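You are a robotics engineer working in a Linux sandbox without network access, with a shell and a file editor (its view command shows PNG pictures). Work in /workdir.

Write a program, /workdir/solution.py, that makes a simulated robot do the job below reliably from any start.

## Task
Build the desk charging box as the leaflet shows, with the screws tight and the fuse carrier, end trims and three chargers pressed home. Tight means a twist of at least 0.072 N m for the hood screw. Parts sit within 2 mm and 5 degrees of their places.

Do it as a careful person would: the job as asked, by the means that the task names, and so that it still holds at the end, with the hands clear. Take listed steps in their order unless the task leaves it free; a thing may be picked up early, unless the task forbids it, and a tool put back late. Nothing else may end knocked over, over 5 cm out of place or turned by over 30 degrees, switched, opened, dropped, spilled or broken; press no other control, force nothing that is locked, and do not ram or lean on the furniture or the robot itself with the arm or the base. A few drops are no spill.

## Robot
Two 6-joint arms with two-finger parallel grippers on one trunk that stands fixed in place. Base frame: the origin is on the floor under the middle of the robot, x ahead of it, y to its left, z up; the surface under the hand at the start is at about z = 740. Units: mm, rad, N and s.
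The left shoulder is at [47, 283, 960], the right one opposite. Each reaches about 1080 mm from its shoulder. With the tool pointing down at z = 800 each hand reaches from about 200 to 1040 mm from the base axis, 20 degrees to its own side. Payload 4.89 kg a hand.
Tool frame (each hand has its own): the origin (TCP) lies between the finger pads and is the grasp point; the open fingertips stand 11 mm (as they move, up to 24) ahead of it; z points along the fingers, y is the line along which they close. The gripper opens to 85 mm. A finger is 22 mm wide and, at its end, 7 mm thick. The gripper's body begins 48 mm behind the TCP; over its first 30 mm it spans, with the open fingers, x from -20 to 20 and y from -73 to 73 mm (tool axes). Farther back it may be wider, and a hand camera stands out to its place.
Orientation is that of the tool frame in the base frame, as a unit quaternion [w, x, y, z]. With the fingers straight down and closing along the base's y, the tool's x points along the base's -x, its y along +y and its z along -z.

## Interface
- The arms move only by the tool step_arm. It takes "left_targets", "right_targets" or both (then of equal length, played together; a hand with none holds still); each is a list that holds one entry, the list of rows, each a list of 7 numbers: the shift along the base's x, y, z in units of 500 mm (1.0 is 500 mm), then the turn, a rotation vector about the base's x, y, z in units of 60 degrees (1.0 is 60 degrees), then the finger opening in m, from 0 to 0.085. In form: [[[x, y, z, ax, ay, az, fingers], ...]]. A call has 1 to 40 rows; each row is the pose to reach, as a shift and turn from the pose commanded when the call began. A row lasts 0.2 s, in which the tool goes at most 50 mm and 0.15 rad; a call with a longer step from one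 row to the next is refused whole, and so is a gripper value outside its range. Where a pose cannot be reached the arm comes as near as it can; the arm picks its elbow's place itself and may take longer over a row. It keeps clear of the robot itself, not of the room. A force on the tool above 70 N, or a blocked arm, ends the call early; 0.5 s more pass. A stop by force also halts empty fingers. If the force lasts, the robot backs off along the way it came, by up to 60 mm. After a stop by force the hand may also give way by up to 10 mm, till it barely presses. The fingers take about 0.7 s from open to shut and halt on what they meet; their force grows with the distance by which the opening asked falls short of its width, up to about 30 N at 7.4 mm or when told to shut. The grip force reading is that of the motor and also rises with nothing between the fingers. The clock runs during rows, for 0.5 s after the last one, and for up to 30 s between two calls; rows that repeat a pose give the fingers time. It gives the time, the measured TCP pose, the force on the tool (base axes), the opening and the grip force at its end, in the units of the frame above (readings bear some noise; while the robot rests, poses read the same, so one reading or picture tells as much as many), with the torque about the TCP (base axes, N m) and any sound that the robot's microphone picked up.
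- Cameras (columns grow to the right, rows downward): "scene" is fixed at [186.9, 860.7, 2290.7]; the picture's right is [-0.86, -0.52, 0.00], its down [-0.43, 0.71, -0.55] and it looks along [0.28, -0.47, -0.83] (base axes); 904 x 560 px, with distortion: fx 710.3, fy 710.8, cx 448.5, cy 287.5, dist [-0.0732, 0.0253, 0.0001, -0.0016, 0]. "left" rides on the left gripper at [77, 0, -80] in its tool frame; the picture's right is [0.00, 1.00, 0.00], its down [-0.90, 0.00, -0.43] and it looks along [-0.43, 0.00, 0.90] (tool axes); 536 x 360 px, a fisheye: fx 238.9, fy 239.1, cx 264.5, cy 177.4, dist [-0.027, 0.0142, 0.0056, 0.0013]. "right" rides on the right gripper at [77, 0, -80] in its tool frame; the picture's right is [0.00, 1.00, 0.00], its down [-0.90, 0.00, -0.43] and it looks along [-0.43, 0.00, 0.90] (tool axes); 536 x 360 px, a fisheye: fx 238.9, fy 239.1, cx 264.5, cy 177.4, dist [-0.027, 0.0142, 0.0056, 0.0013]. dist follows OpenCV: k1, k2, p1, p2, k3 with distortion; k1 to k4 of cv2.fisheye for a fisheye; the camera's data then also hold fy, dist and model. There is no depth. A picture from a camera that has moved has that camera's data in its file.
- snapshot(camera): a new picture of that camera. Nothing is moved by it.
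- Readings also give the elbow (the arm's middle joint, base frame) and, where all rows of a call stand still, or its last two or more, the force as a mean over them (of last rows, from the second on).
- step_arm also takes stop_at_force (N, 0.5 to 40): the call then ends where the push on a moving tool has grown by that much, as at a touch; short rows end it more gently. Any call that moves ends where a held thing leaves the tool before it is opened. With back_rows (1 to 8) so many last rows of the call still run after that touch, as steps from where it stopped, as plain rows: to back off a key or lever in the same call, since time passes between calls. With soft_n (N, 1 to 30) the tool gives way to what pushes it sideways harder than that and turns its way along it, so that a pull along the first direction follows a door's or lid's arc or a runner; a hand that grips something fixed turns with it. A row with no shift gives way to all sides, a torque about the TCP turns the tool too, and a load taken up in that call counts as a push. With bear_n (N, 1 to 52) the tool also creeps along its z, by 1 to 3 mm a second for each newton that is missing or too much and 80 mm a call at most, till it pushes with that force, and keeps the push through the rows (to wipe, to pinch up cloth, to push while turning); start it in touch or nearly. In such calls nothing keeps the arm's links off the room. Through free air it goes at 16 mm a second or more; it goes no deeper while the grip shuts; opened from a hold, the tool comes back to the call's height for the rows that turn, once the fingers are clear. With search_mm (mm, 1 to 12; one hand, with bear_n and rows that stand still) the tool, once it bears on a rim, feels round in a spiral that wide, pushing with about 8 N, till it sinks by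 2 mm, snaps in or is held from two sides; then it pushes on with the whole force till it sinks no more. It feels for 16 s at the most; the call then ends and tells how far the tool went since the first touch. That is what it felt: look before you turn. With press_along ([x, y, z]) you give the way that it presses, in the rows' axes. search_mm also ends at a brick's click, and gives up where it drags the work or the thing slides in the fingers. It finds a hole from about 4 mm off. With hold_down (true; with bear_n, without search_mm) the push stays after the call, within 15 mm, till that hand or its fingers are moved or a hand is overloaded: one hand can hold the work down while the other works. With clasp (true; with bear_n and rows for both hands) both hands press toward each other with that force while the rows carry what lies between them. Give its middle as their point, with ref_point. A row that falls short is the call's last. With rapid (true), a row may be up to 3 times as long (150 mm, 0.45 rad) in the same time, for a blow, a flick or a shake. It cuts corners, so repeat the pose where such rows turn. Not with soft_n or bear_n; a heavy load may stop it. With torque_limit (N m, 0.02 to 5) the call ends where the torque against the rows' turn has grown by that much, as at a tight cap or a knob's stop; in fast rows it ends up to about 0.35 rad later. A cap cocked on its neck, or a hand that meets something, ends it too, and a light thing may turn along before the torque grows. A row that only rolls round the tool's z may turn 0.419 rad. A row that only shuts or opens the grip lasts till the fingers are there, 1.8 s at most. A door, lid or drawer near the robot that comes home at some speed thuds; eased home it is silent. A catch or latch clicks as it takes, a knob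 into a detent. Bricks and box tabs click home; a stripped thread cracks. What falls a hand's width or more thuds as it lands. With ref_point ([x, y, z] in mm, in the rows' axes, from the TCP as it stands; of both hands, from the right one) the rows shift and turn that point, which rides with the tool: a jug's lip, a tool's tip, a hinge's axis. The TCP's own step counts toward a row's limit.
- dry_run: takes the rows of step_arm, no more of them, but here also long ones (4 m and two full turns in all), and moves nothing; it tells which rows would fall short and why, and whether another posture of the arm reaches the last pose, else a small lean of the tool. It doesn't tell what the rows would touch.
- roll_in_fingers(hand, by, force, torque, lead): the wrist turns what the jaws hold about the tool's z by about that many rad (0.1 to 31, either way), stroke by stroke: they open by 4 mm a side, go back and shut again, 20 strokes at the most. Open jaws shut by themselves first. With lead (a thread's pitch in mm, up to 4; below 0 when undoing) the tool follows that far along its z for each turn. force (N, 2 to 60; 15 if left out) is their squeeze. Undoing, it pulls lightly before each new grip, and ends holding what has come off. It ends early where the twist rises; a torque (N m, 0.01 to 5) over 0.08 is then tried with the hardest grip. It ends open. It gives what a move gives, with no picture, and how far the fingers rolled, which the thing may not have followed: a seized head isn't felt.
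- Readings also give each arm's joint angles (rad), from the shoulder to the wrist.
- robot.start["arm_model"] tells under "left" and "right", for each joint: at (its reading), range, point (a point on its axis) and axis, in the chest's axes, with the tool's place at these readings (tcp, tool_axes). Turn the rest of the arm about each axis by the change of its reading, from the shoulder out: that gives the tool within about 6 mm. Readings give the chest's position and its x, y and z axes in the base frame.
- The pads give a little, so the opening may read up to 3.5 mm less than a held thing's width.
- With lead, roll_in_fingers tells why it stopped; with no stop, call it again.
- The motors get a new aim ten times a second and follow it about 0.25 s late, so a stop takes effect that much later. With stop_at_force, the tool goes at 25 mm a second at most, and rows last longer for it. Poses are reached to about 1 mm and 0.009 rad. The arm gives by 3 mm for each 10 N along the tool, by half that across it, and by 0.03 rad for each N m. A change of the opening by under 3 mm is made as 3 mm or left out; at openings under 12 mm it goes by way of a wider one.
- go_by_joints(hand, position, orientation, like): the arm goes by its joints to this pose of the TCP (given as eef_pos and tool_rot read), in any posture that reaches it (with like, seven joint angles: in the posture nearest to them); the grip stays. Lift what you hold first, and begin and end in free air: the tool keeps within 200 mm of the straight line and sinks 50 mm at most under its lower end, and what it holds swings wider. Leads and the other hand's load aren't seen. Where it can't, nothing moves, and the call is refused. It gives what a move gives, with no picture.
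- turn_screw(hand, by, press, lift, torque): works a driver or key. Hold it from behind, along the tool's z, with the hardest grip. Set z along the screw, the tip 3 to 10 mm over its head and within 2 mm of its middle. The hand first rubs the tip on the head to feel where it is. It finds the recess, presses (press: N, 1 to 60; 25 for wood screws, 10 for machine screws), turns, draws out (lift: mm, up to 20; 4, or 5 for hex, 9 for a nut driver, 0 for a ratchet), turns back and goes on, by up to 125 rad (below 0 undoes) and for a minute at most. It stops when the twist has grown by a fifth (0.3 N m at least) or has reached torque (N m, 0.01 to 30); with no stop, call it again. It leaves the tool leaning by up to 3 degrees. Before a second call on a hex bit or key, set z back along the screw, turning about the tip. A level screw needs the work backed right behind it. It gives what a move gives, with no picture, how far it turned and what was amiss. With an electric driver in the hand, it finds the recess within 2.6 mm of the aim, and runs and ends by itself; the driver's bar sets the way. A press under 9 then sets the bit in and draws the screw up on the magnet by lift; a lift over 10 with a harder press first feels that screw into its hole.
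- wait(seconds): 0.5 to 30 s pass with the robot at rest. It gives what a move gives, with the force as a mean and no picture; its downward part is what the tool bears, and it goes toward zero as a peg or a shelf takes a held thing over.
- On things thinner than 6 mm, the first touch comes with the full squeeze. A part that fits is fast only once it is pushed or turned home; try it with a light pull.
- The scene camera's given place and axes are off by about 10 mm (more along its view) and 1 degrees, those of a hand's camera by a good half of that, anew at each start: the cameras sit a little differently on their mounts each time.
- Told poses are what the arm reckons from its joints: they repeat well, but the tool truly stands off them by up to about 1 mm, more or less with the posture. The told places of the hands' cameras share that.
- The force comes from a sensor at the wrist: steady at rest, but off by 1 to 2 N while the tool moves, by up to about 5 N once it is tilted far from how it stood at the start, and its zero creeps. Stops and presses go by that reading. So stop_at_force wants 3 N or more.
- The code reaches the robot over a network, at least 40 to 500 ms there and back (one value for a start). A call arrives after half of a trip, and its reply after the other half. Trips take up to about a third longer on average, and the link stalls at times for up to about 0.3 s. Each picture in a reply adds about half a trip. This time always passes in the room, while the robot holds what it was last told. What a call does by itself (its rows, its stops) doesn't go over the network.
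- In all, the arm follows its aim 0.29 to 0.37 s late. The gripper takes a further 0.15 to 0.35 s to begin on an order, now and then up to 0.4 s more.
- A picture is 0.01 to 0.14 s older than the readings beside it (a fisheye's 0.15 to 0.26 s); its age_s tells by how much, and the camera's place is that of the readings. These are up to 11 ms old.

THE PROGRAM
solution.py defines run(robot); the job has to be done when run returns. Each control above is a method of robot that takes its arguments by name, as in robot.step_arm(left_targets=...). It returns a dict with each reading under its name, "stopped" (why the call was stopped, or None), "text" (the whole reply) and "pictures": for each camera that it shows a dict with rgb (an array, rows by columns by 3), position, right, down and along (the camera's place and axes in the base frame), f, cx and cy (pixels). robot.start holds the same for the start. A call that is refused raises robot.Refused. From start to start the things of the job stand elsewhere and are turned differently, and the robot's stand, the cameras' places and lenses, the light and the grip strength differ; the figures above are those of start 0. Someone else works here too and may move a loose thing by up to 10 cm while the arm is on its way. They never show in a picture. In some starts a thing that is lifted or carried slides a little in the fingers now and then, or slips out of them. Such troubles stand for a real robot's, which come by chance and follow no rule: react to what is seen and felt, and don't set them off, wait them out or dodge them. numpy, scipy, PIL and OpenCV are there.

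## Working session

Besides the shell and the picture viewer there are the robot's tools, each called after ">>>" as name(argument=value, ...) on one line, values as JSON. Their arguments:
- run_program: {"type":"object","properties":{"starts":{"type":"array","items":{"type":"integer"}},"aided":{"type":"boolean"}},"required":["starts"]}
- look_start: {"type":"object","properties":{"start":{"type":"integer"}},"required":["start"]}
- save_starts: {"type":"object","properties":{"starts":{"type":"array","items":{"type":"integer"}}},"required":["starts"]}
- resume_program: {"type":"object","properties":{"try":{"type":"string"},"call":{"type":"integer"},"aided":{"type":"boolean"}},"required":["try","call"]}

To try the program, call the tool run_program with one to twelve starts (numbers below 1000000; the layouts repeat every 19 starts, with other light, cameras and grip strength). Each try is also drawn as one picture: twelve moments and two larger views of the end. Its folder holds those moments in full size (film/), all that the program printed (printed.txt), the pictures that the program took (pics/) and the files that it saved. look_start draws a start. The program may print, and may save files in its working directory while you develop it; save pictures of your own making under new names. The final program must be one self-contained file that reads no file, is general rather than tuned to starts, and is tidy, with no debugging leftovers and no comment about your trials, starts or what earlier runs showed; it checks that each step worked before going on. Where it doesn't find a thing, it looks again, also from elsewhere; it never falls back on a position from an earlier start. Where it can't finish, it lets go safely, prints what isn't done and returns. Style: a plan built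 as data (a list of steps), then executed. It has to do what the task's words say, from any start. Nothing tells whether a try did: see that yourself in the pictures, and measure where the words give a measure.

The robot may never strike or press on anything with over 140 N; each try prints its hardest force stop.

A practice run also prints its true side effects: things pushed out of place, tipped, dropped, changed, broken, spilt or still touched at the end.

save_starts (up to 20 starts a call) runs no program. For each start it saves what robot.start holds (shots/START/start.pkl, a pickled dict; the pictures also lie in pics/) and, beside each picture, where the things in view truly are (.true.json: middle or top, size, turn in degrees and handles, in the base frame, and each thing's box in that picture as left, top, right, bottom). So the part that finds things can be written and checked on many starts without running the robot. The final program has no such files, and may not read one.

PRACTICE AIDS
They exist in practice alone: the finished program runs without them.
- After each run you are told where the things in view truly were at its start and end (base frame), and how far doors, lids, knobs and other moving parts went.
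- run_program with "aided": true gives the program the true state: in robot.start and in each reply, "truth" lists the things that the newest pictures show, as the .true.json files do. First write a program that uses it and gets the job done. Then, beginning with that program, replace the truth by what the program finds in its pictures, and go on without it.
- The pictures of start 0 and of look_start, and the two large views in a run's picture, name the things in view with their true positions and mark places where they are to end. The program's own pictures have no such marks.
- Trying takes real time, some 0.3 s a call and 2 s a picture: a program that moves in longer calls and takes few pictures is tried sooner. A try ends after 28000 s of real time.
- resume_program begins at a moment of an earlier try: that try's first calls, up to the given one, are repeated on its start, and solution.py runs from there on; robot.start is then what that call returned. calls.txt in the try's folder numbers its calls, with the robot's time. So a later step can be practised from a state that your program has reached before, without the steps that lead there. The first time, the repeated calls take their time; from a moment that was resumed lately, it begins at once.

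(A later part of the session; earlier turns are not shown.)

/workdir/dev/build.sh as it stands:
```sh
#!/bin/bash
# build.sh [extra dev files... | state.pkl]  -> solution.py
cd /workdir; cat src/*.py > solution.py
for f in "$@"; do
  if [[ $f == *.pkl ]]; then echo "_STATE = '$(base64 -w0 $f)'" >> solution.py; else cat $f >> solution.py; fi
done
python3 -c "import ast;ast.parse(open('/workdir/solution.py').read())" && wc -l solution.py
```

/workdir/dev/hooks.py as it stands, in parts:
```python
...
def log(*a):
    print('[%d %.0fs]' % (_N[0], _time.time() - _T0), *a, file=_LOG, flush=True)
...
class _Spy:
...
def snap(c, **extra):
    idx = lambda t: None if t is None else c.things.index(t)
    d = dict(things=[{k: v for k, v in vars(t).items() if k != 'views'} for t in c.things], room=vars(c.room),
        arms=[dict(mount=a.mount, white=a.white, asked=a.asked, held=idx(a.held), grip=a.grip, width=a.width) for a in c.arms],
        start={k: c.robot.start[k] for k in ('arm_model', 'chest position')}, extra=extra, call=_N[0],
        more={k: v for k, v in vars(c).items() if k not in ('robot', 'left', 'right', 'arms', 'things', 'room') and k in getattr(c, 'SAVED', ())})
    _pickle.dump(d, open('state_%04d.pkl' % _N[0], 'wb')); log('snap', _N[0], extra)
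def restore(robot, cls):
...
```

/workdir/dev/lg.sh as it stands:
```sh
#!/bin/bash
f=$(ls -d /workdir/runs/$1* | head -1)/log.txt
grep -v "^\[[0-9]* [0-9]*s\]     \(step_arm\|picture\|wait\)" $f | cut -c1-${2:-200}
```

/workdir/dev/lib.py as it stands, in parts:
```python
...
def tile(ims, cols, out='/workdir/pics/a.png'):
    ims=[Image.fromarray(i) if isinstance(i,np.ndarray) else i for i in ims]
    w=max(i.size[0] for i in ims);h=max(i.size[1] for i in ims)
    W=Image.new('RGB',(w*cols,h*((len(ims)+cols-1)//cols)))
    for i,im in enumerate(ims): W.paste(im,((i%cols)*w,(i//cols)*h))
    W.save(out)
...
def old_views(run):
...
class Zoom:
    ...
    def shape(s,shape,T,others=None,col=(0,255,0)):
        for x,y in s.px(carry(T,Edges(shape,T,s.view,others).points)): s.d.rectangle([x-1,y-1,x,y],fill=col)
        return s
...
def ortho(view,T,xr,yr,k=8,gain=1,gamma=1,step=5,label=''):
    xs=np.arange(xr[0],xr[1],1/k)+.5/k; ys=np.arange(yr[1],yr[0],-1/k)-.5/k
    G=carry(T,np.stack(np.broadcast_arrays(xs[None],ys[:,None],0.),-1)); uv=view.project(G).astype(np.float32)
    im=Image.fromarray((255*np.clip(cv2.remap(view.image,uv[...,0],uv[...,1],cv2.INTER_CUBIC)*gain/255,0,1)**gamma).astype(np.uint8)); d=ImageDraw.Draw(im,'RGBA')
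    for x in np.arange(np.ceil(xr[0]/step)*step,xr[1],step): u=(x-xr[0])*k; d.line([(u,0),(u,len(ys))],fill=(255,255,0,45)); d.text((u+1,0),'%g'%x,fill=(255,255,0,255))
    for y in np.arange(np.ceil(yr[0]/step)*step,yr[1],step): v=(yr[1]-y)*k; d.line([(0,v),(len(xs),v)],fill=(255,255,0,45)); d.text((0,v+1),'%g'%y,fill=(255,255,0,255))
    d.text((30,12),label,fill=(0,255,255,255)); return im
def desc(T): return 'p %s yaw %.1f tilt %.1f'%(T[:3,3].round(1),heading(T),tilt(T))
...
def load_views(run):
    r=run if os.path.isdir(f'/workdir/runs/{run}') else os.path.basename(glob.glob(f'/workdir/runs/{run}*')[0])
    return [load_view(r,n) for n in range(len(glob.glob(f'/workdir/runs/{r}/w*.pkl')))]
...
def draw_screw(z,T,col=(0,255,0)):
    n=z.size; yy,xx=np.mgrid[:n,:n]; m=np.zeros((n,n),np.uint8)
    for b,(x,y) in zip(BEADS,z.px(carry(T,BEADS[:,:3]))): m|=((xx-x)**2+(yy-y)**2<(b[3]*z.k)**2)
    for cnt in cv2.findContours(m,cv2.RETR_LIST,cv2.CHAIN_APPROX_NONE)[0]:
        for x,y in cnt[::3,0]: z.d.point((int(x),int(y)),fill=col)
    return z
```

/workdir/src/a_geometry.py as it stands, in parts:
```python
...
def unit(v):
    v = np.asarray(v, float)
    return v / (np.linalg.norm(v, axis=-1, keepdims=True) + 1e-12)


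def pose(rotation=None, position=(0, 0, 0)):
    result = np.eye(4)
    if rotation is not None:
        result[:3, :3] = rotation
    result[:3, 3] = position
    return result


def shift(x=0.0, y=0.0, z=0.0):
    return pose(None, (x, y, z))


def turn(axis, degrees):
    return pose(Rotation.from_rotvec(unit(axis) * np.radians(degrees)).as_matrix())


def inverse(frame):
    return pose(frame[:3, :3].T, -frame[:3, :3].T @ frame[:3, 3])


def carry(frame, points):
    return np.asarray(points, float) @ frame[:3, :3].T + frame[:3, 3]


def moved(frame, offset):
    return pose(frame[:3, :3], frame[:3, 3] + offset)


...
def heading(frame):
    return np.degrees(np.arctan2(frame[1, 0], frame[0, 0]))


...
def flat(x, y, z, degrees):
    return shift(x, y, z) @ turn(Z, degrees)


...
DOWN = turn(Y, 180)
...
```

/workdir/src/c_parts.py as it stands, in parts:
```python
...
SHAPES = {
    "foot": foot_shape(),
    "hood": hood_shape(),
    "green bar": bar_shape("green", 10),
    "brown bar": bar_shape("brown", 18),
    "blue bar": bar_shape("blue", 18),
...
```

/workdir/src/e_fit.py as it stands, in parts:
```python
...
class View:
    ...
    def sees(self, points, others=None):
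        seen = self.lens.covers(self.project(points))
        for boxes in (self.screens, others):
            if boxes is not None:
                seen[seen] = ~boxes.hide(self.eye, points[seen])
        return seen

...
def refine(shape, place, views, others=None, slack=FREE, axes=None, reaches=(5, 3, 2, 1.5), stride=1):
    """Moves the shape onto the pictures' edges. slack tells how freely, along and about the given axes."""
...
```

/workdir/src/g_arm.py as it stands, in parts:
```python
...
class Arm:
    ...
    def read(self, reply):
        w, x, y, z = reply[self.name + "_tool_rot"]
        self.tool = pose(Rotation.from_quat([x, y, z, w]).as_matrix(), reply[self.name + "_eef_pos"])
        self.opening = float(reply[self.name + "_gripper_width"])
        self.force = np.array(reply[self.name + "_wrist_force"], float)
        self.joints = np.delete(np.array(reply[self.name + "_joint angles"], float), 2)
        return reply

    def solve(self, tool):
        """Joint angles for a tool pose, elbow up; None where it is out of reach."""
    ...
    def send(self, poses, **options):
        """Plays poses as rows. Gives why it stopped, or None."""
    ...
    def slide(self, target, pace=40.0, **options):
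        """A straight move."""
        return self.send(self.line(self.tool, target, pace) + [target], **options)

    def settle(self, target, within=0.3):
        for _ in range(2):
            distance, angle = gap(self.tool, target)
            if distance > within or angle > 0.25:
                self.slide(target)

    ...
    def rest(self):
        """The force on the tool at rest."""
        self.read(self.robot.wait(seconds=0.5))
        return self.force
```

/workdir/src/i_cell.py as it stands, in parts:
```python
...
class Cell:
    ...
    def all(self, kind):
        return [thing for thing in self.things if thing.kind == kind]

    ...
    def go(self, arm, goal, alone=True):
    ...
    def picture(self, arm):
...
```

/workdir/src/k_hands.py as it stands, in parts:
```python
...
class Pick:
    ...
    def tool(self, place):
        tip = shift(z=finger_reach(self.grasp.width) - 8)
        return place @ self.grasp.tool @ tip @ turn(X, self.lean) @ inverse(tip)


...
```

```bash
cd /workdir && cut -c1-700 runs/013_start0/log.txt; cd dev; cat > t1.py <<'EOF'
from lib import *
v=load_views('013_start0'); print(len(v))
tile([x.picture['rgb'] for x in v[1:]],4)
EOF
python3 t1.py
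```

```text
[501 63s]     picture 0 right
[501 63s] 0.8665053773120316 [-0.39  0.12 -0.01] [ 0.  -0.1  0.4]
[502 66s]     step_arm 10  r [689.6, -350.4, 991.8] F[-0.6, 0.3, -3.3] w42.0 g29.5 t 773.4  
[503 68s]     step_arm 4  r [689.1, -349.7, 971.1] F[-0.4, -0.1, -1.8] w42.0 g29.6 t 775.0  
[504 69s]     step_arm 2  r [689.2, -349.8, 971.1] F[-0.7, -0.3, -1.8] w42.0 g29.7 t 776.1  
[505 70s]     step_arm 2  r [689.2, -349.8, 971.1] F[-0.5, -0.8, -2.4] w42.0 g29.9 t 777.2  
[506 71s]     picture 1 right
[506 71s] snap 506 {}
[507 176s]     turn_screw  {'hand': 'right', 'by': 1, 'press': 7, 'lift': 20} r [686.9, -351.0, 1005.0] F[-0.6, -0.2, -3.6] w42.0 g29.3 t 855.6 STOP nothing hangs on the bit turned: 0.0 | stopped: nothing hangs on the bit
[508 178s]     picture 2 right
[509 179s]     picture 3 right
[509 179s] 0.8591105641840582 [ 0.17 -0.05 -0.15] [-0.  -0.1  0. ]
[510 180s]     step_arm 4  r [686.7, -350.8, 1035.2] F[-0.3, -0.2, -3.1] w42.0 g29.9 t 857.3  
[511 185s]     step_arm 15  r [669.2, 164.5, 1019.9] F[-0.2, -0.6, -3.0] w42.0 g29.2 t 861.4  
[512 186s]     picture 4 right
[513 188s]     step_arm 4  r [670.0, 163.7, 1004.4] F[-0.3, -0.3, -2.2] w42.0 g29.3 t 863.0  
[514 189s]     step_arm 2  r [669.3, 163.3, 1003.5] F[-0.1, -0.4, -2.8] w42.0 g29.3 t 864.2  
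[515 192s]     step_arm 2  r [669.3, 163.3, 1003.5] F[-0.1, -0.2, -3.0] w42.0 g29.4 t 865.3  
[516 193s]     picture 5 right
[516 193s] no watch
[516 193s] snap 516 {}
[517 332s]     turn_screw  {'hand': 'right', 'by': 125, 'press': 12, 'lift': 12} r [667.8, 165.6, 961.3] F[-0.6, -0.1, -5.2] w42.0 g29.3 t 950.3  turned: 0.0
[518 334s]     picture 6 right
[519 335s]     picture 7 left
[519 335s] [('hood screw', [672.0, -174.0, 790.0], 37), ('hood screw', [640.0, -173.0, 790.0], 69), ('hood screw', [651.0, -459.0, 743.0], 78)]
[520 339s]     step_arm 4  r [668.7, 165.3, 982.5] F[0.9, -2.8, -15.5] w42.0 g29.3 t 952.0  
[521 352s]     step_arm 11  r [667.2, -173.0, 1026.0] F[0.5, 5.2, -10.4] w44.8 g29.0 t 955.0  heard: click
[522 354s]     step_arm 2  r [669.0, -175.2, 1020.9] F[0.0, 4.3, -9.8] w44.8 g28.7 t 956.2  
[523 357s]     step_arm 4  r [668.0, -175.8, 1000.3] F[1.4, 4.4, -10.0] w44.8 g29.2 t 957.7  
[524 359s]     step_arm 2  r [667.7, -175.3, 1000.1] F[0.2, 2.4, -10.8] w44.4 g29.3 t 958.9  
[525 361s]     step_arm 2  r [668.5, -173.6, 1000.7] F[0.3, 1.2, -10.9] w44.0 g28.9 t 960.0  
[525 362s] no watch
[525 362s] snap 525 {}
[526 499s]     turn_screw  {'hand': 'right', 'by': 1, 'press': 7, 'lift': 20} r [658.7, -165.1, 1029.9] F[-0.5, -0.8, -3.9] w42.0 g29.6 t 1067.9 STOP nothing hangs on the bit turned: 0.0 | stopped: nothing hangs on the bit
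[527 501s]     picture 8 right
[528 502s]     picture 9 left
[528 502s] [('hood screw', [572.0, -490.0, 789.0], 48), ('hood screw', [545.0, -473.0, 790.0], 81), ('electric cross screwdriver', [657.0, -166.0, 981.0], 2)]
[528 502s] snap 528 {}
10
```

View /workdir/pics/a.png

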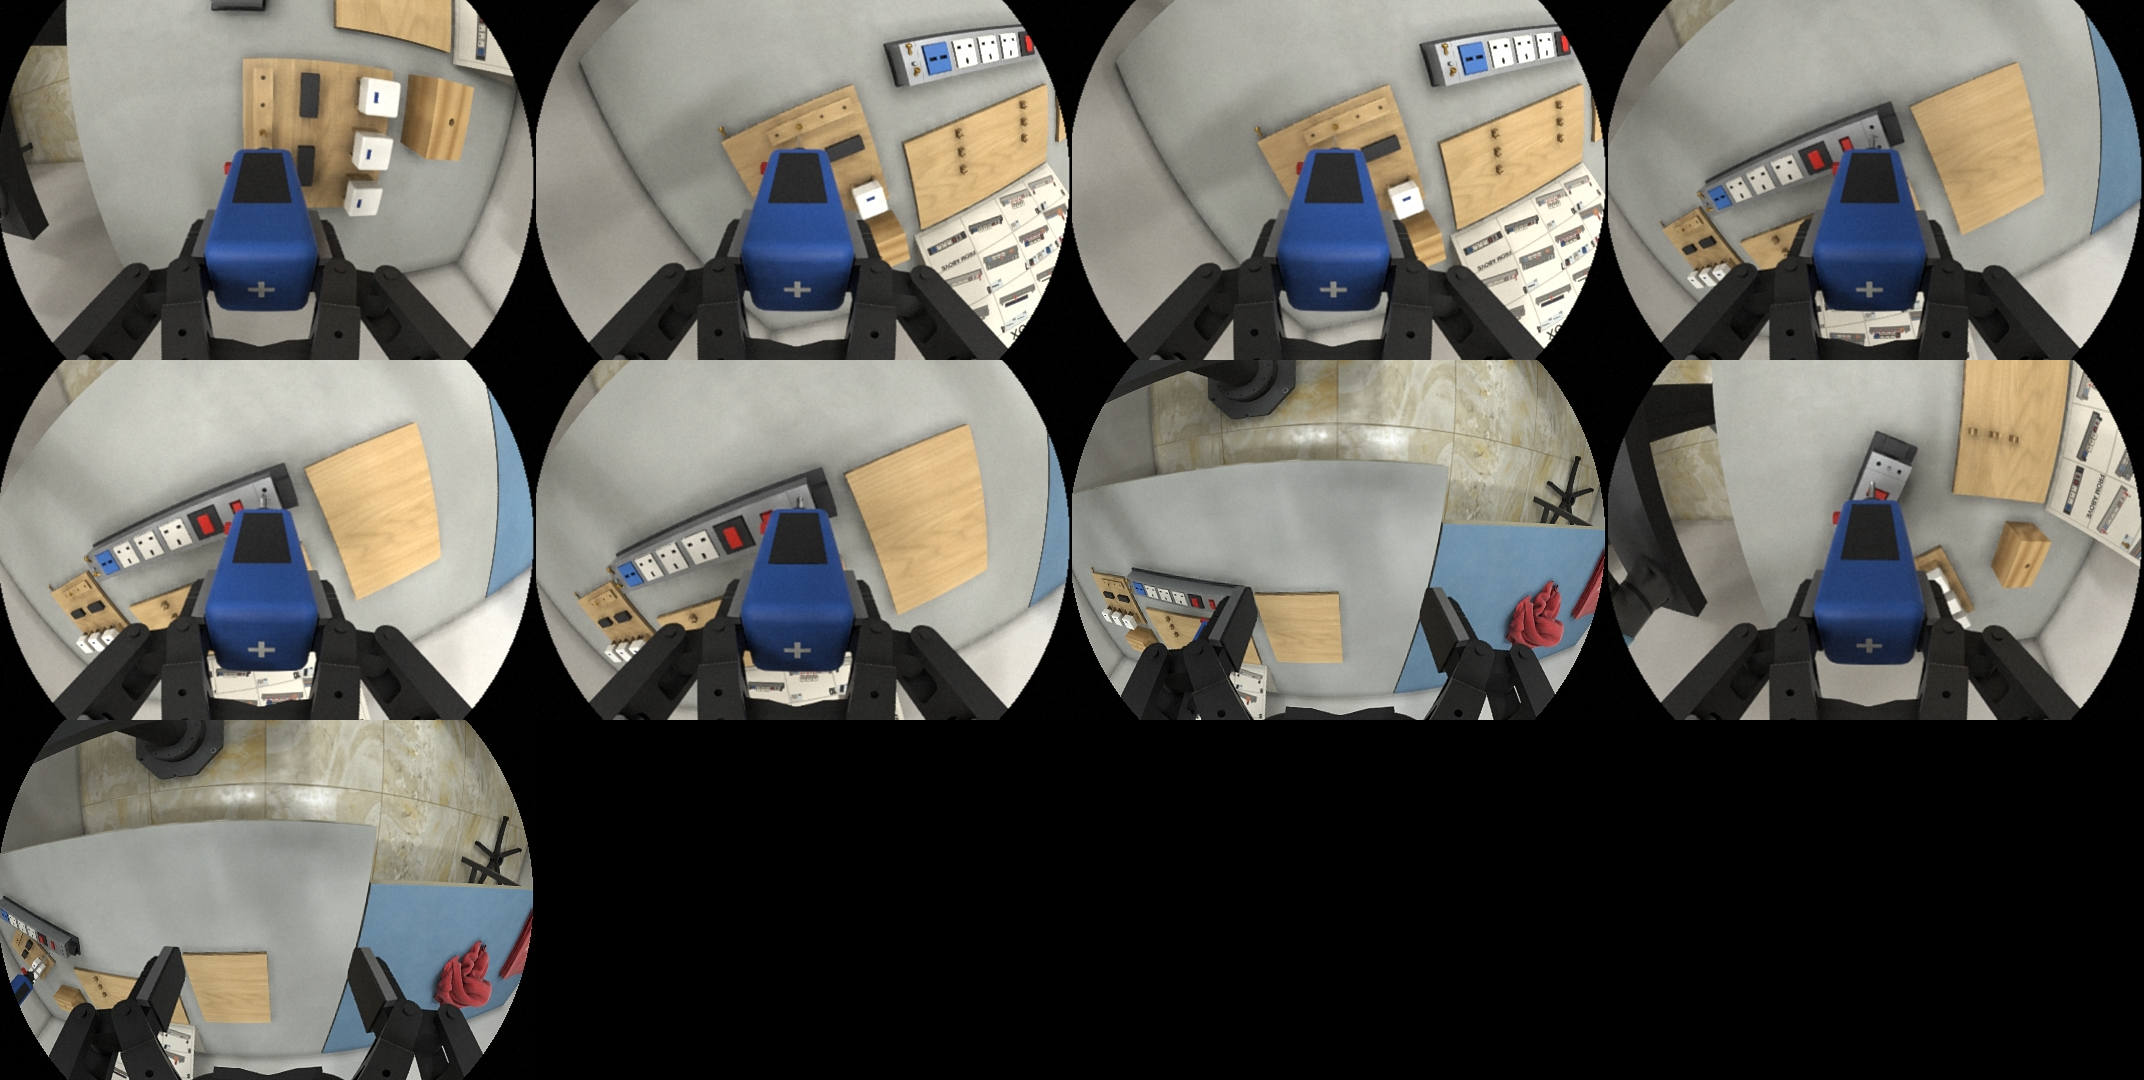

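```bash
cd /workdir/dev; cat > t1.py <<'EOF'
from lib import *
v=load_views('013_start0'); s=SHAPES['driver']
ims=[]
for x in (v[1],v[2],v[5],v[6]):
    T=refine(s,x.d['held'][0][1],[x],None,(2,2,2,.05,.05,.05)); print(desc(T),carry(T,(0,0,5.5)),desc(x.tool))
    z=Zoom(x,carry(T,(0,0,5)),22,440,gain=1.3).shape(s,T)
    draw_screw(z,shift(689.2,-349.6,751.5),(255,0,0)); ims.append(z.im)
tile(ims,4)
EOF
python3 t1.py; ls ../runs/013_start0/film; tail -30 ../runs/013_start0/calls.txt | head -12
```

```text
p [ 690.3 -349.   767. ] yaw 0.3 tilt 0.4 [ 690.29 -349.02  772.52] p [ 689.2 -349.8  971.1] yaw 89.8 tilt 179.7
p [ 687.9 -348.3  800.7] yaw 66.1 tilt 0.8 [ 687.91 -348.4   806.22] p [ 686.9 -351.  1005. ] yaw 155.7 tilt 179.1
p [668.7 163.5 799.2] yaw 66.0 tilt 0.1 [668.68 163.5  804.74] p [ 669.3  163.3 1003.5] yaw 155.7 tilt 179.9
p [667.9 165.2 757. ] yaw 66.4 tilt 0.1 [667.94 165.22 762.49] p [667.8 165.6 961.3] yaw 156.0 tilt 179.4
00_714s.png
01_714s.png
02_752s.png
03_752s.png
04_856s.png
05_856s.png
06_950s.png
07_950s.png
08_1068s.png
09_1068s.png
10_1068s.png
11_1068s.png
499 769.4 s step_arm
500 770.5 s step_arm
501 770.6 s snapshot
502 773.4 s step_arm
503 775.0 s step_arm
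504 776.1 s step_arm
505 777.2 s step_arm
506 777.3 s snapshot
507 855.6 s turn_screw
508 855.6 s snapshot
509 855.7 s snapshot
510 857.3 s step_arm
```

View /workdir/pics/a.png

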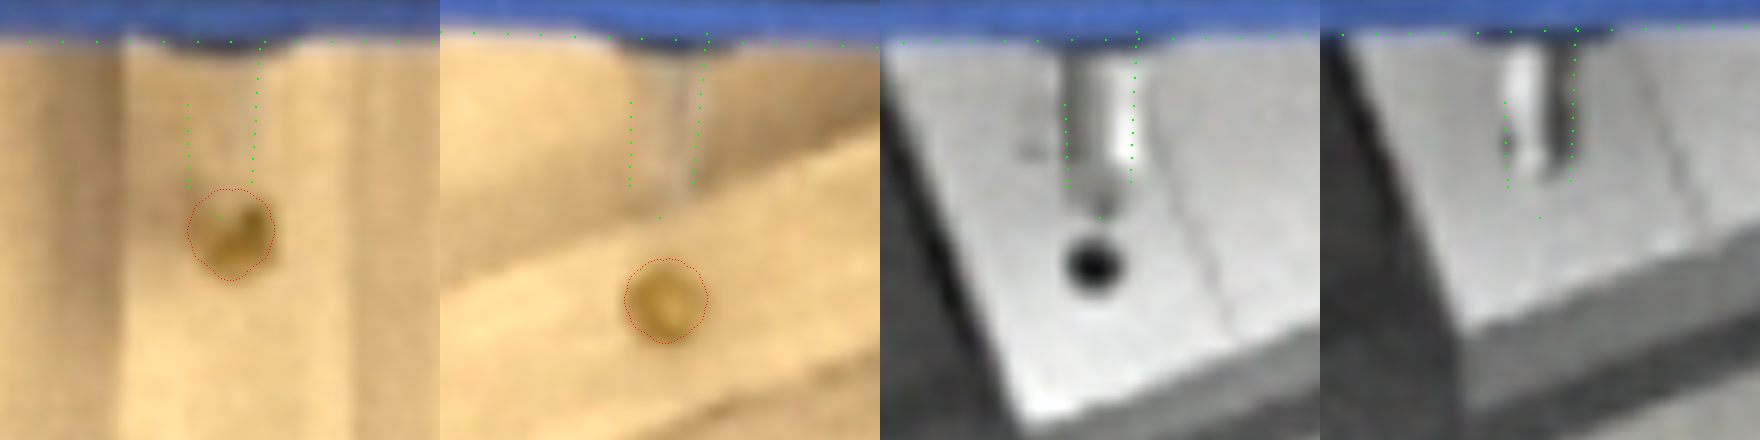

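```bash
cd /workdir && cat > dev/e2.py <<'EOF'

def tip_to(c, arm, P, up, yaw=None):
    T = arm.tool @ inverse(arm.grip)
    return flat(*(P + (up - 5.5) * Z), heading(T) if yaw is None else yaw) @ arm.grip

def run(robot):
    robot = _Spy(robot); c = restore(robot, Hands); arm = c.right; L = c.left
    try:
        P = np.array([689.2, -349.6, 767.7]); L.asked = 85
        T = turn(Z, -50) @ turn(Y, -45) @ DOWN; T[:3, 3] = (575, -195, 850)
        log(L.solve(T)); 
        try: c.go(L, T, alone=False)
        except Trouble as e: log(e)
        c.picture(L)
        for kw in (dict(by=12, press=8, lift=20), dict(by=12, press=5, lift=20)):
            r = arm.read(robot.turn_screw(hand='right', **kw)); c.picture(arm); c.picture(L); log(desc(arm.tool)); snap(c)
            log([(t['name'], t.get('centre'), t.get('tilt'), t.get('yaw')) for t in robot.truth if 'screw' in t['name']])
            if not r['stopped'] or 'nothing' not in r['stopped']: break
            arm.slide(tip_to(c, arm, P, 20, 0)); arm.slide(tip_to(c, arm, P, 6, 0), pace=8); arm.settle(tip_to(c, arm, P, 6, 0))
    except Exception:
        log(_tb.format_exc()); print(_tb.format_exc()[-600:])
    snap(c)
EOF
dev/build.sh dev/hooks.py dev/e1base.py dev/e2.py runs/013_start0/state_0506.pkl
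```

```text
1580 solution.py
```

>>> resume_program(try="013_start0", call=506, aided=true)

```text
start 0: the program ran to its end; ended at 878 s after 6 calls; force stops 0; side effects: driver block power is still touched; picture: runs/014_start0/film.png
truly, at the start (base frame, mm): charging box foot middle [672.0, 4.0, 762.0], turned -94.0 degrees; green busbar middle [797.0, -15.0, 767.0], turned -90.0 degrees; brown busbar middle [833.0, -15.0, 771.0], turned -90.0 degrees; blue busbar middle [869.0, -15.0, 771.0], turned -90.0 degrees; fuse block middle [685.0, 438.0, 761.0], turned -110.0 degrees; switch module middle [744.0, 365.0, 774.0], turned -91.0 degrees; socket module middle [676.0, 358.0, 772.0], turned -128.0 degrees; socket module middle [924.0, 361.0, 772.0], turned -175.0 degrees; socket module middle [918.0, 203.0, 768.0], turned -79.0 degrees; usb module middle [769.0, 297.0, 772.0], turned 105.0 degrees; window hood middle [933.0, -15.0, 775.0], turned -90.0 degrees; fuse carrier middle [797.0, 226.0, 756.0], turned -87.0 degrees; hood screw middle [651.0, -459.0, 743.0], turned 125.0 degrees; end trim middle [746.0, -302.0, 758.0], turned 0.0 degrees; end trim middle [746.0, -397.0, 758.0], turned 0.0 degrees; cube charger middle [826.0, -295.0, 778.0], turned -90.0 degrees
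truly, at the end (base frame, mm): charging box foot middle [672.0, 4.0, 762.0], turned -94.0 degrees; switch module middle [678.0, 74.0, 770.0], turned -94.0 degrees; socket module middle [674.0, 23.0, 768.0], turned -94.0 degrees; socket module middle [670.0, -30.0, 768.0], turned -94.0 degrees; socket module middle [666.0, -81.0, 768.0], turned -94.0 degrees; usb module middle [663.0, -133.0, 768.0], turned 86.0 degrees; window hood middle [672.0, -6.0, 771.0], turned -94.0 degrees; fuse carrier middle [682.0, 123.0, 776.0], turned 85.0 degrees; hood screw middle [672.0, -175.0, 790.0], turned -94.0 degrees; hood screw middle [640.0, -174.0, 790.0], turned -96.0 degrees; hood screw middle [651.0, -459.0, 743.0], turned 125.0 degrees; end trim middle [747.0, -302.0, 758.0], turned 0.0 degrees; end trim middle [746.0, -397.0, 758.0], turned 0.0 degrees; cube charger middle [827.0, -295.0, 778.0], turned -90.0 degrees; cube charger middle [826.0, -363.0, 778.0], turned -90.0 degrees; cube charger middle [826.0, -431.0, 778.0], turned -90.0 degrees
truly, parts that move: way bar (green end pushed in: it drives in; red: o slides from -5 (shut) to 5 (open) mm: 5 at the start, 5 to 5 on the way, 5 at the end; electric cross screwdriver shaft turns from 0 (shut) to 360 (open) degrees: 0 at the start, 0 to 0 on the way, 0 at the end
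```

```bash
cd /workdir && cut -c1-400 runs/014_start0/log.txt; cd dev; cat > t1.py <<'EOF'
from lib import *
v=load_views('014_start0'); print(len(v))
tile([Zoom(x,(689.2,-349.6,780),30,400,gain=1.3).im for x in v],5)
EOF
python3 t1.py
```

```text
[506 9s] [ 0.67  0.79  1.68  3.25  1.43 -0.14]
[507 14s]     step_arm 20  l [617.0, -129.9, 885.5] F[-0.1, 0.8, -1.7] w85.3 g0.1 t 782.1  
[508 15s]     step_arm 3  l [575.4, -194.9, 849.4] F[-0.1, 1.4, -1.5] w85.3 g0.1 t 783.5  
[509 15s]     picture 0 left
[510 153s]     turn_screw  {'hand': 'right', 'by': 12, 'press': 8, 'lift': 20} r [688.4, -349.0, 964.6] F[-0.7, 0.4, -3.0] w42.0 g29.7 t 877.7 STOP the bit has found no recess turned: 0.0 | stopped: the bit has found no recess
[511 155s]     picture 1 right
[512 156s]     picture 2 left
[512 156s] [ 688.4 -349.   964.6] y155.6 t178.8
[512 156s] snap 512 {}
[512 156s] [('hood screw', [672.0, -175.0, 790.0], 37, -94.0), ('hood screw', [640.0, -174.0, 790.0], 69, -96.0), ('hood screw', [651.0, -459.0, 743.0], 78, 125.0)]
[512 156s] snap 512 {}
3
```

View /workdir/pics/a.png

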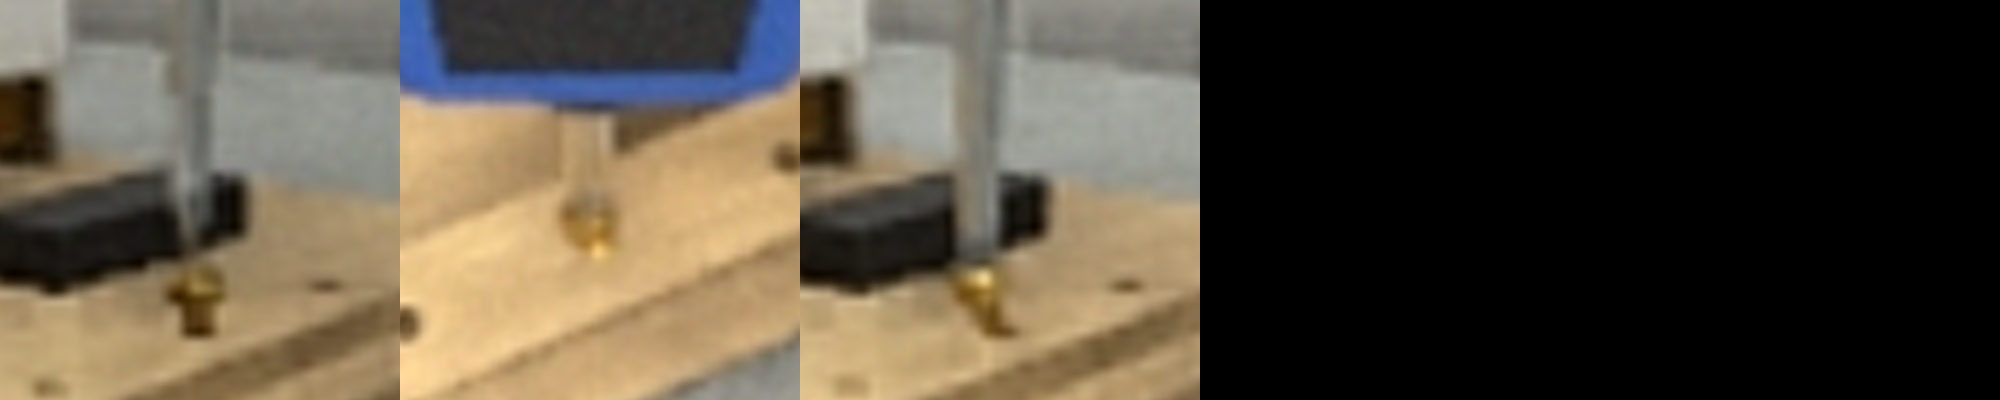

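```bash
cd /workdir && cat > dev/e2.py <<'EOF'

def tip_to(c, arm, P, up, yaw=None):
    T = arm.tool @ inverse(arm.grip)
    return flat(*(P + (up - 5.5) * Z), heading(T) if yaw is None else yaw) @ arm.grip

def run(robot):
    robot = _Spy(robot); c = restore(robot, Hands); arm = c.right; L = c.left
    try:
        P = np.array([689.2, -349.6, 767.7]); L.asked = 85
        T = turn(Z, -50) @ turn(Y, -65) @ DOWN; T[:3, 3] = (625, -275, 800)
        log(L.solve(T)); 
        try: c.go(L, T, alone=False)
        except Trouble as e:
            log(e); T = turn(Z, -50) @ turn(Y, -50) @ DOWN; T[:3, 3] = (625, -275, 800); c.go(L, T, alone=False)
        c.picture(L); T0 = arm.tool; log(arm.rest()); snap(c)
        for d in (3, 5, 7, 8, 9, 10):
            arm.slide(moved(T0, -d * Z), pace=1); log(d, arm.tool[:3, 3], arm.rest()); c.picture(L)
            if arm.force[2] > 4: break
        arm.slide(moved(T0, 4 * Z), pace=1.5); c.picture(L)
        arm.slide(moved(T0, 14 * Z), pace=3); c.picture(L); c.picture(arm); snap(c)
        log([(t['name'], t.get('centre'), t.get('tilt'), t.get('yaw')) for t in robot.truth if 'screw' in t['name']])
    except Exception:
        log(_tb.format_exc()); print(_tb.format_exc()[-600:])
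    snap(c)
EOF
dev/build.sh dev/hooks.py dev/e1base.py dev/e2.py runs/013_start0/state_0506.pkl
```

```text
1582 solution.py
```

>>> resume_program(try="013_start0", call=506, aided=true)

```text
start 0: the program ran to its end; ended at 806 s after 27 calls; force stops 0; side effects: driver block power is still touched; picture: runs/015_start0/film.png
truly, at the start (base frame, mm): charging box foot middle [672.0, 4.0, 762.0], turned -94.0 degrees; green busbar middle [797.0, -15.0, 767.0], turned -90.0 degrees; brown busbar middle [833.0, -15.0, 771.0], turned -90.0 degrees; blue busbar middle [869.0, -15.0, 771.0], turned -90.0 degrees; fuse block middle [685.0, 438.0, 761.0], turned -110.0 degrees; switch module middle [744.0, 365.0, 774.0], turned -91.0 degrees; socket module middle [676.0, 358.0, 772.0], turned -128.0 degrees; socket module middle [924.0, 361.0, 772.0], turned -175.0 degrees; socket module middle [918.0, 203.0, 768.0], turned -79.0 degrees; usb module middle [769.0, 297.0, 772.0], turned 105.0 degrees; window hood middle [933.0, -15.0, 775.0], turned -90.0 degrees; fuse carrier middle [797.0, 226.0, 756.0], turned -87.0 degrees; hood screw middle [651.0, -459.0, 743.0], turned 125.0 degrees; end trim middle [746.0, -302.0, 758.0], turned 0.0 degrees; end trim middle [746.0, -397.0, 758.0], turned 0.0 degrees; cube charger middle [826.0, -295.0, 778.0], turned -90.0 degrees
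truly, at the end (base frame, mm): charging box foot middle [672.0, 4.0, 762.0], turned -94.0 degrees; switch module middle [678.0, 74.0, 770.0], turned -94.0 degrees; socket module middle [674.0, 23.0, 768.0], turned -94.0 degrees; socket module middle [670.0, -30.0, 768.0], turned -94.0 degrees; socket module middle [666.0, -81.0, 768.0], turned -94.0 degrees; usb module middle [663.0, -133.0, 768.0], turned 86.0 degrees; window hood middle [672.0, -6.0, 771.0], turned -94.0 degrees; fuse carrier middle [682.0, 123.0, 776.0], turned 85.0 degrees; hood screw middle [672.0, -175.0, 790.0], turned -94.0 degrees; hood screw middle [640.0, -174.0, 790.0], turned -96.0 degrees; hood screw middle [690.0, -349.0, 760.0], turned -169.0 degrees; hood screw middle [651.0, -459.0, 743.0], turned 125.0 degrees; end trim middle [746.0, -302.0, 758.0], turned 0.0 degrees; end trim middle [746.0, -397.0, 758.0], turned 0.0 degrees; cube charger middle [827.0, -295.0, 778.0], turned -90.0 degrees; cube charger middle [826.0, -363.0, 778.0], turned -90.0 degrees
```

```bash
cd /workdir && dev/lg.sh 015 400; cd dev; cat > t1.py <<'EOF'
from lib import *
v=load_views('015_start0'); print(len(v))
tile([Zoom(x,(689.2,-349.6,772),22,330,gain=1.3).im for x in v],5)
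EOF
python3 t1.py
```

```text
[506 1s] [ 0.7   1.16  1.35  3.64  1.42 -0.07]
[510 10s] [-0.1 -0.5 -2.6]
[510 10s] snap 510 {}
[512 12s] 3 [ 689.3 -349.8  968.5] [-0.1 -0.5 -2.6]
[515 16s] 5 [ 689.5 -350.   966.5] [-0.1 -0.4 -2.6]
[518 20s] 7 [ 688.7 -350.6  964.3] [-0.3 -0.2 -2.6]
[521 26s] 8 [ 688.9 -348.8  964. ] [-0.5 -0.4 -0.6]
[524 31s] 9 [ 689.4 -349.9  963.6] [-0.3 -0.1  2.6]
[527 37s] 10 [ 689.3 -349.6  963.6] [-1.6  0.   7.9]
[533 49s] snap 533 {}
[533 49s] [('hood screw', [672.0, -175.0, 790.0], 37, -94.0), ('hood screw', [640.0, -174.0, 790.0], 69, -96.0), ('hood screw', [690.0, -349.0, 760.0], 0, -169.0), ('hood screw', [651.0, -459.0, 743.0], 78, 125.0)]
[533 49s] snap 533 {}
10
```

View /workdir/pics/a.png

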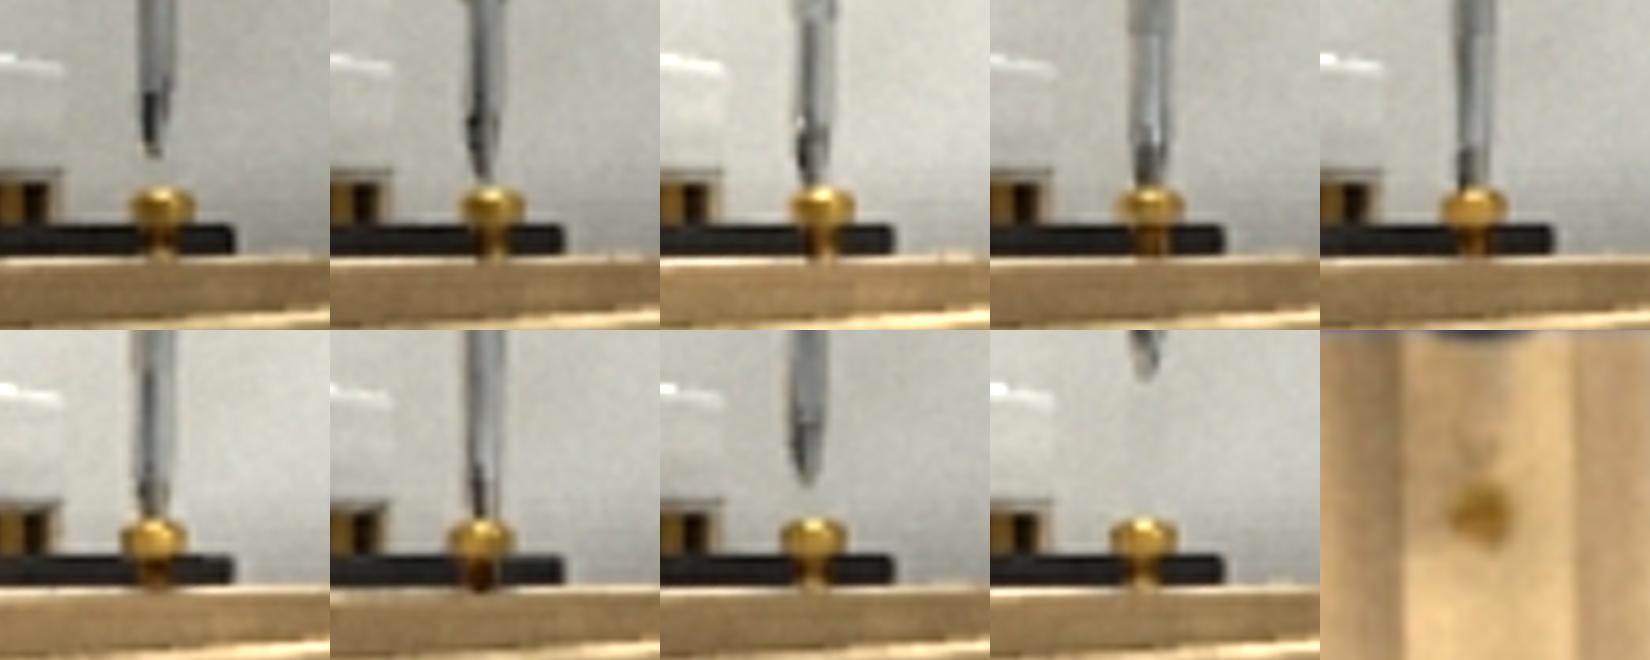

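```bash
cd /workdir && cat > dev/e2.py <<'EOF'

def tip_to(c, arm, P, up, yaw=None):
    T = arm.tool @ inverse(arm.grip)
    return flat(*(P + (up - 5.5) * Z), heading(T) if yaw is None else yaw) @ arm.grip

def run(robot):
    robot = _Spy(robot); c = restore(robot, Hands); arm = c.right; L = c.left
    try:
        P = np.array([689.3, -349.8, 767.7])
        for yaw in (11, 22, 33, 45, 56, 67, 78):
            arm.slide(tip_to(c, arm, P, 3, yaw), pace=4); arm.slide(tip_to(c, arm, P, -2, yaw), pace=1)
            arm.send([arm.tool] * 10, bear_n=6); log(yaw, arm.tool[:3, 3], arm.force); c.picture(L)
            log([(t.get('centre'), t.get('tilt'), t.get('yaw')) for t in robot.truth if 'screw' in t['name'] and abs(t['centre'][1] + 349) < 20])
            arm.slide(tip_to(c, arm, P, 5, yaw), pace=1.5); c.picture(L)
            s = [(t.get('centre'), t.get('tilt'), t.get('yaw')) for t in robot.truth if 'screw' in t['name'] and abs(t['centre'][1] + 349) < 20]; log(s)
            if s and s[0][0][2] > 762: break
    except Exception:
        log(_tb.format_exc()); print(_tb.format_exc()[-600:])
    snap(c)
EOF
dev/build.sh dev/hooks.py dev/e1base.py dev/e2.py runs/015_start0/state_0533.pkl
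```

```text
1577 solution.py
```

>>> resume_program(try="015_start0", call=533, aided=true)

```text
start 0: the program ran to its end; ended at 865 s after 42 calls; force stops 0; side effects: driver block power is still touched; picture: runs/016_start0/film.png
truly, at the start (base frame, mm): charging box foot middle [672.0, 4.0, 762.0], turned -94.0 degrees; green busbar middle [797.0, -15.0, 767.0], turned -90.0 degrees; brown busbar middle [833.0, -15.0, 771.0], turned -90.0 degrees; blue busbar middle [869.0, -15.0, 771.0], turned -90.0 degrees; fuse block middle [685.0, 438.0, 761.0], turned -110.0 degrees; switch module middle [744.0, 365.0, 774.0], turned -91.0 degrees; socket module middle [676.0, 358.0, 772.0], turned -128.0 degrees; socket module middle [924.0, 361.0, 772.0], turned -175.0 degrees; socket module middle [918.0, 203.0, 768.0], turned -79.0 degrees; usb module middle [769.0, 297.0, 772.0], turned 105.0 degrees; window hood middle [933.0, -15.0, 775.0], turned -90.0 degrees; fuse carrier middle [797.0, 226.0, 756.0], turned -87.0 degrees; hood screw middle [651.0, -459.0, 743.0], turned 125.0 degrees; end trim middle [746.0, -302.0, 758.0], turned 0.0 degrees; end trim middle [746.0, -397.0, 758.0], turned 0.0 degrees; cube charger middle [826.0, -295.0, 778.0], turned -90.0 degrees
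truly, at the end (base frame, mm): charging box foot middle [672.0, 4.0, 762.0], turned -94.0 degrees; switch module middle [678.0, 74.0, 770.0], turned -94.0 degrees; socket module middle [674.0, 23.0, 768.0], turned -94.0 degrees; socket module middle [670.0, -30.0, 768.0], turned -94.0 degrees; socket module middle [666.0, -81.0, 768.0], turned -94.0 degrees; usb module middle [663.0, -133.0, 768.0], turned 86.0 degrees; window hood middle [672.0, -6.0, 771.0], turned -94.0 degrees; fuse carrier middle [682.0, 123.0, 776.0], turned 85.0 degrees; hood screw middle [672.0, -175.0, 790.0], turned -94.0 degrees; hood screw middle [640.0, -174.0, 790.0], turned -96.0 degrees; hood screw middle [689.0, -350.0, 760.0], turned -150.0 degrees; hood screw middle [651.0, -459.0, 743.0], turned 125.0 degrees; end trim middle [746.0, -302.0, 758.0], turned 0.0 degrees; end trim middle [746.0, -397.0, 758.0], turned 0.0 degrees; cube charger middle [826.0, -295.0, 778.0], turned -90.0 degrees; cube charger middle [826.0, -363.0, 778.0], turned -90.0 degrees
```

```bash
cd /workdir && dev/lg.sh 016 400; cd dev; cat > t1.py <<'EOF'
from lib import *
v=load_views('016_start0'); print(len(v))
tile([Zoom(x,(689.2,-349.6,769),14,230,gain=1.3).im for x in v[::2]+v[1::2]],len(v)//2)
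EOF
python3 t1.py
```

```text
[536 51s] 11 [ 689.4 -349.8  963.8] [ 0.  -0.1  1.1]
[537 52s] [([689.0, -350.0, 760.0], 4, -166.0)]
[539 55s] [([689.0, -349.0, 760.0], 0, -165.0)]
[542 65s] 22 [ 689.7 -349.8  964.6] [-0.3 -0.1  4. ]
[543 66s] [([690.0, -349.0, 760.0], 3, -162.0)]
[545 70s] [([689.0, -349.0, 760.0], 0, -156.0)]
[548 77s] 33 [ 689.7 -349.6  964.3] [-0.3 -0.7  3.1]
[549 78s] [([689.0, -350.0, 760.0], 3, -155.0)]
[551 81s] [([689.0, -350.0, 760.0], 0, -167.0)]
[554 88s] 45 [ 689.6 -350.3  963.7] [-0.2  0.2  2.8]
[555 89s] [([689.0, -351.0, 760.0], 3, -161.0)]
[557 91s] [([689.0, -350.0, 760.0], 0, -159.0)]
[560 98s] 56 [ 689.3 -350.3  963.5] [-1.9  0.4  5.3]
[561 99s] [([689.0, -350.0, 760.0], 1, -150.0)]
[563 102s] [([689.0, -350.0, 760.0], 0, -150.0)]
[566 112s] 67 [ 689.4 -349.9  964.3] [ 0.1 -0.4  2.9]
[567 113s] [([689.0, -350.0, 760.0], 3, -150.0)]
[569 116s] [([689.0, -350.0, 760.0], 0, -150.0)]
[572 123s] 78 [ 689.3 -349.9  964.3] [-0.2 -0.2  2.7]
[573 124s] [([689.0, -350.0, 760.0], 2, -150.0)]
[575 126s] [([689.0, -350.0, 760.0], 0, -150.0)]
[575 126s] snap 575 {}
14
```

View /workdir/pics/a.png

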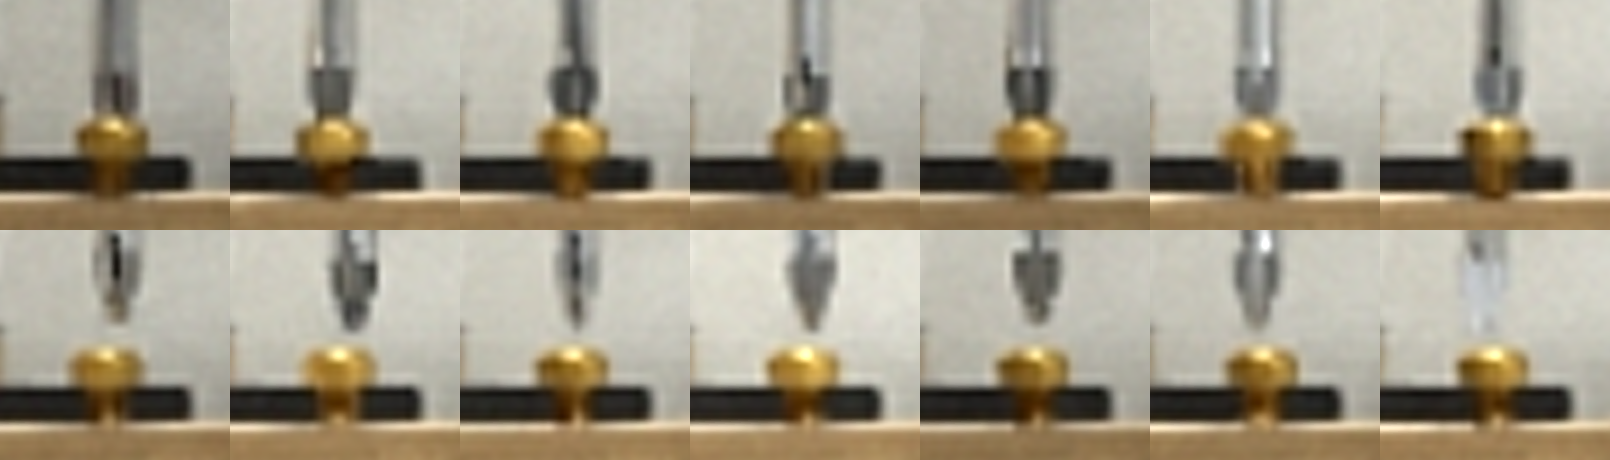

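```bash
cd /workdir; ls pics | head -50
```

```text
a.png
b.png
sc0.png
sc12.png
sc16.png
sc4.png
sc8.png
```

```bash
cd /workdir/dev; cat > t1.py <<'EOF'
from lib import *
o=[x for x in old_views('004_start0') if x]
F=shift(986,-15,740)@turn(Y,20)@pose(np.column_stack([-Y,Z,-X]))
ims=[]
for P in ((-100,120),(100,120),(-100,40),(100,40)):
    Q=carry(F,(*P,0)); c=[x for x in o if x.sees(carry(F,[(P[0]+a,P[1]+b,0) for a in(-70,70) for b in (-50,50)])).all()]
    c.sort(key=lambda x:np.linalg.norm(x.eye-Q)/max(.05,unit(x.eye-Q)@F[:3,2]))
    ims.append(ortho(c[0],F,(P[0]-120,P[0]+120),(P[1]-70,P[1]+90),k=3.3,step=500))
tile(ims,2)
EOF
python3 t1.py
```

```text
(no output)
```

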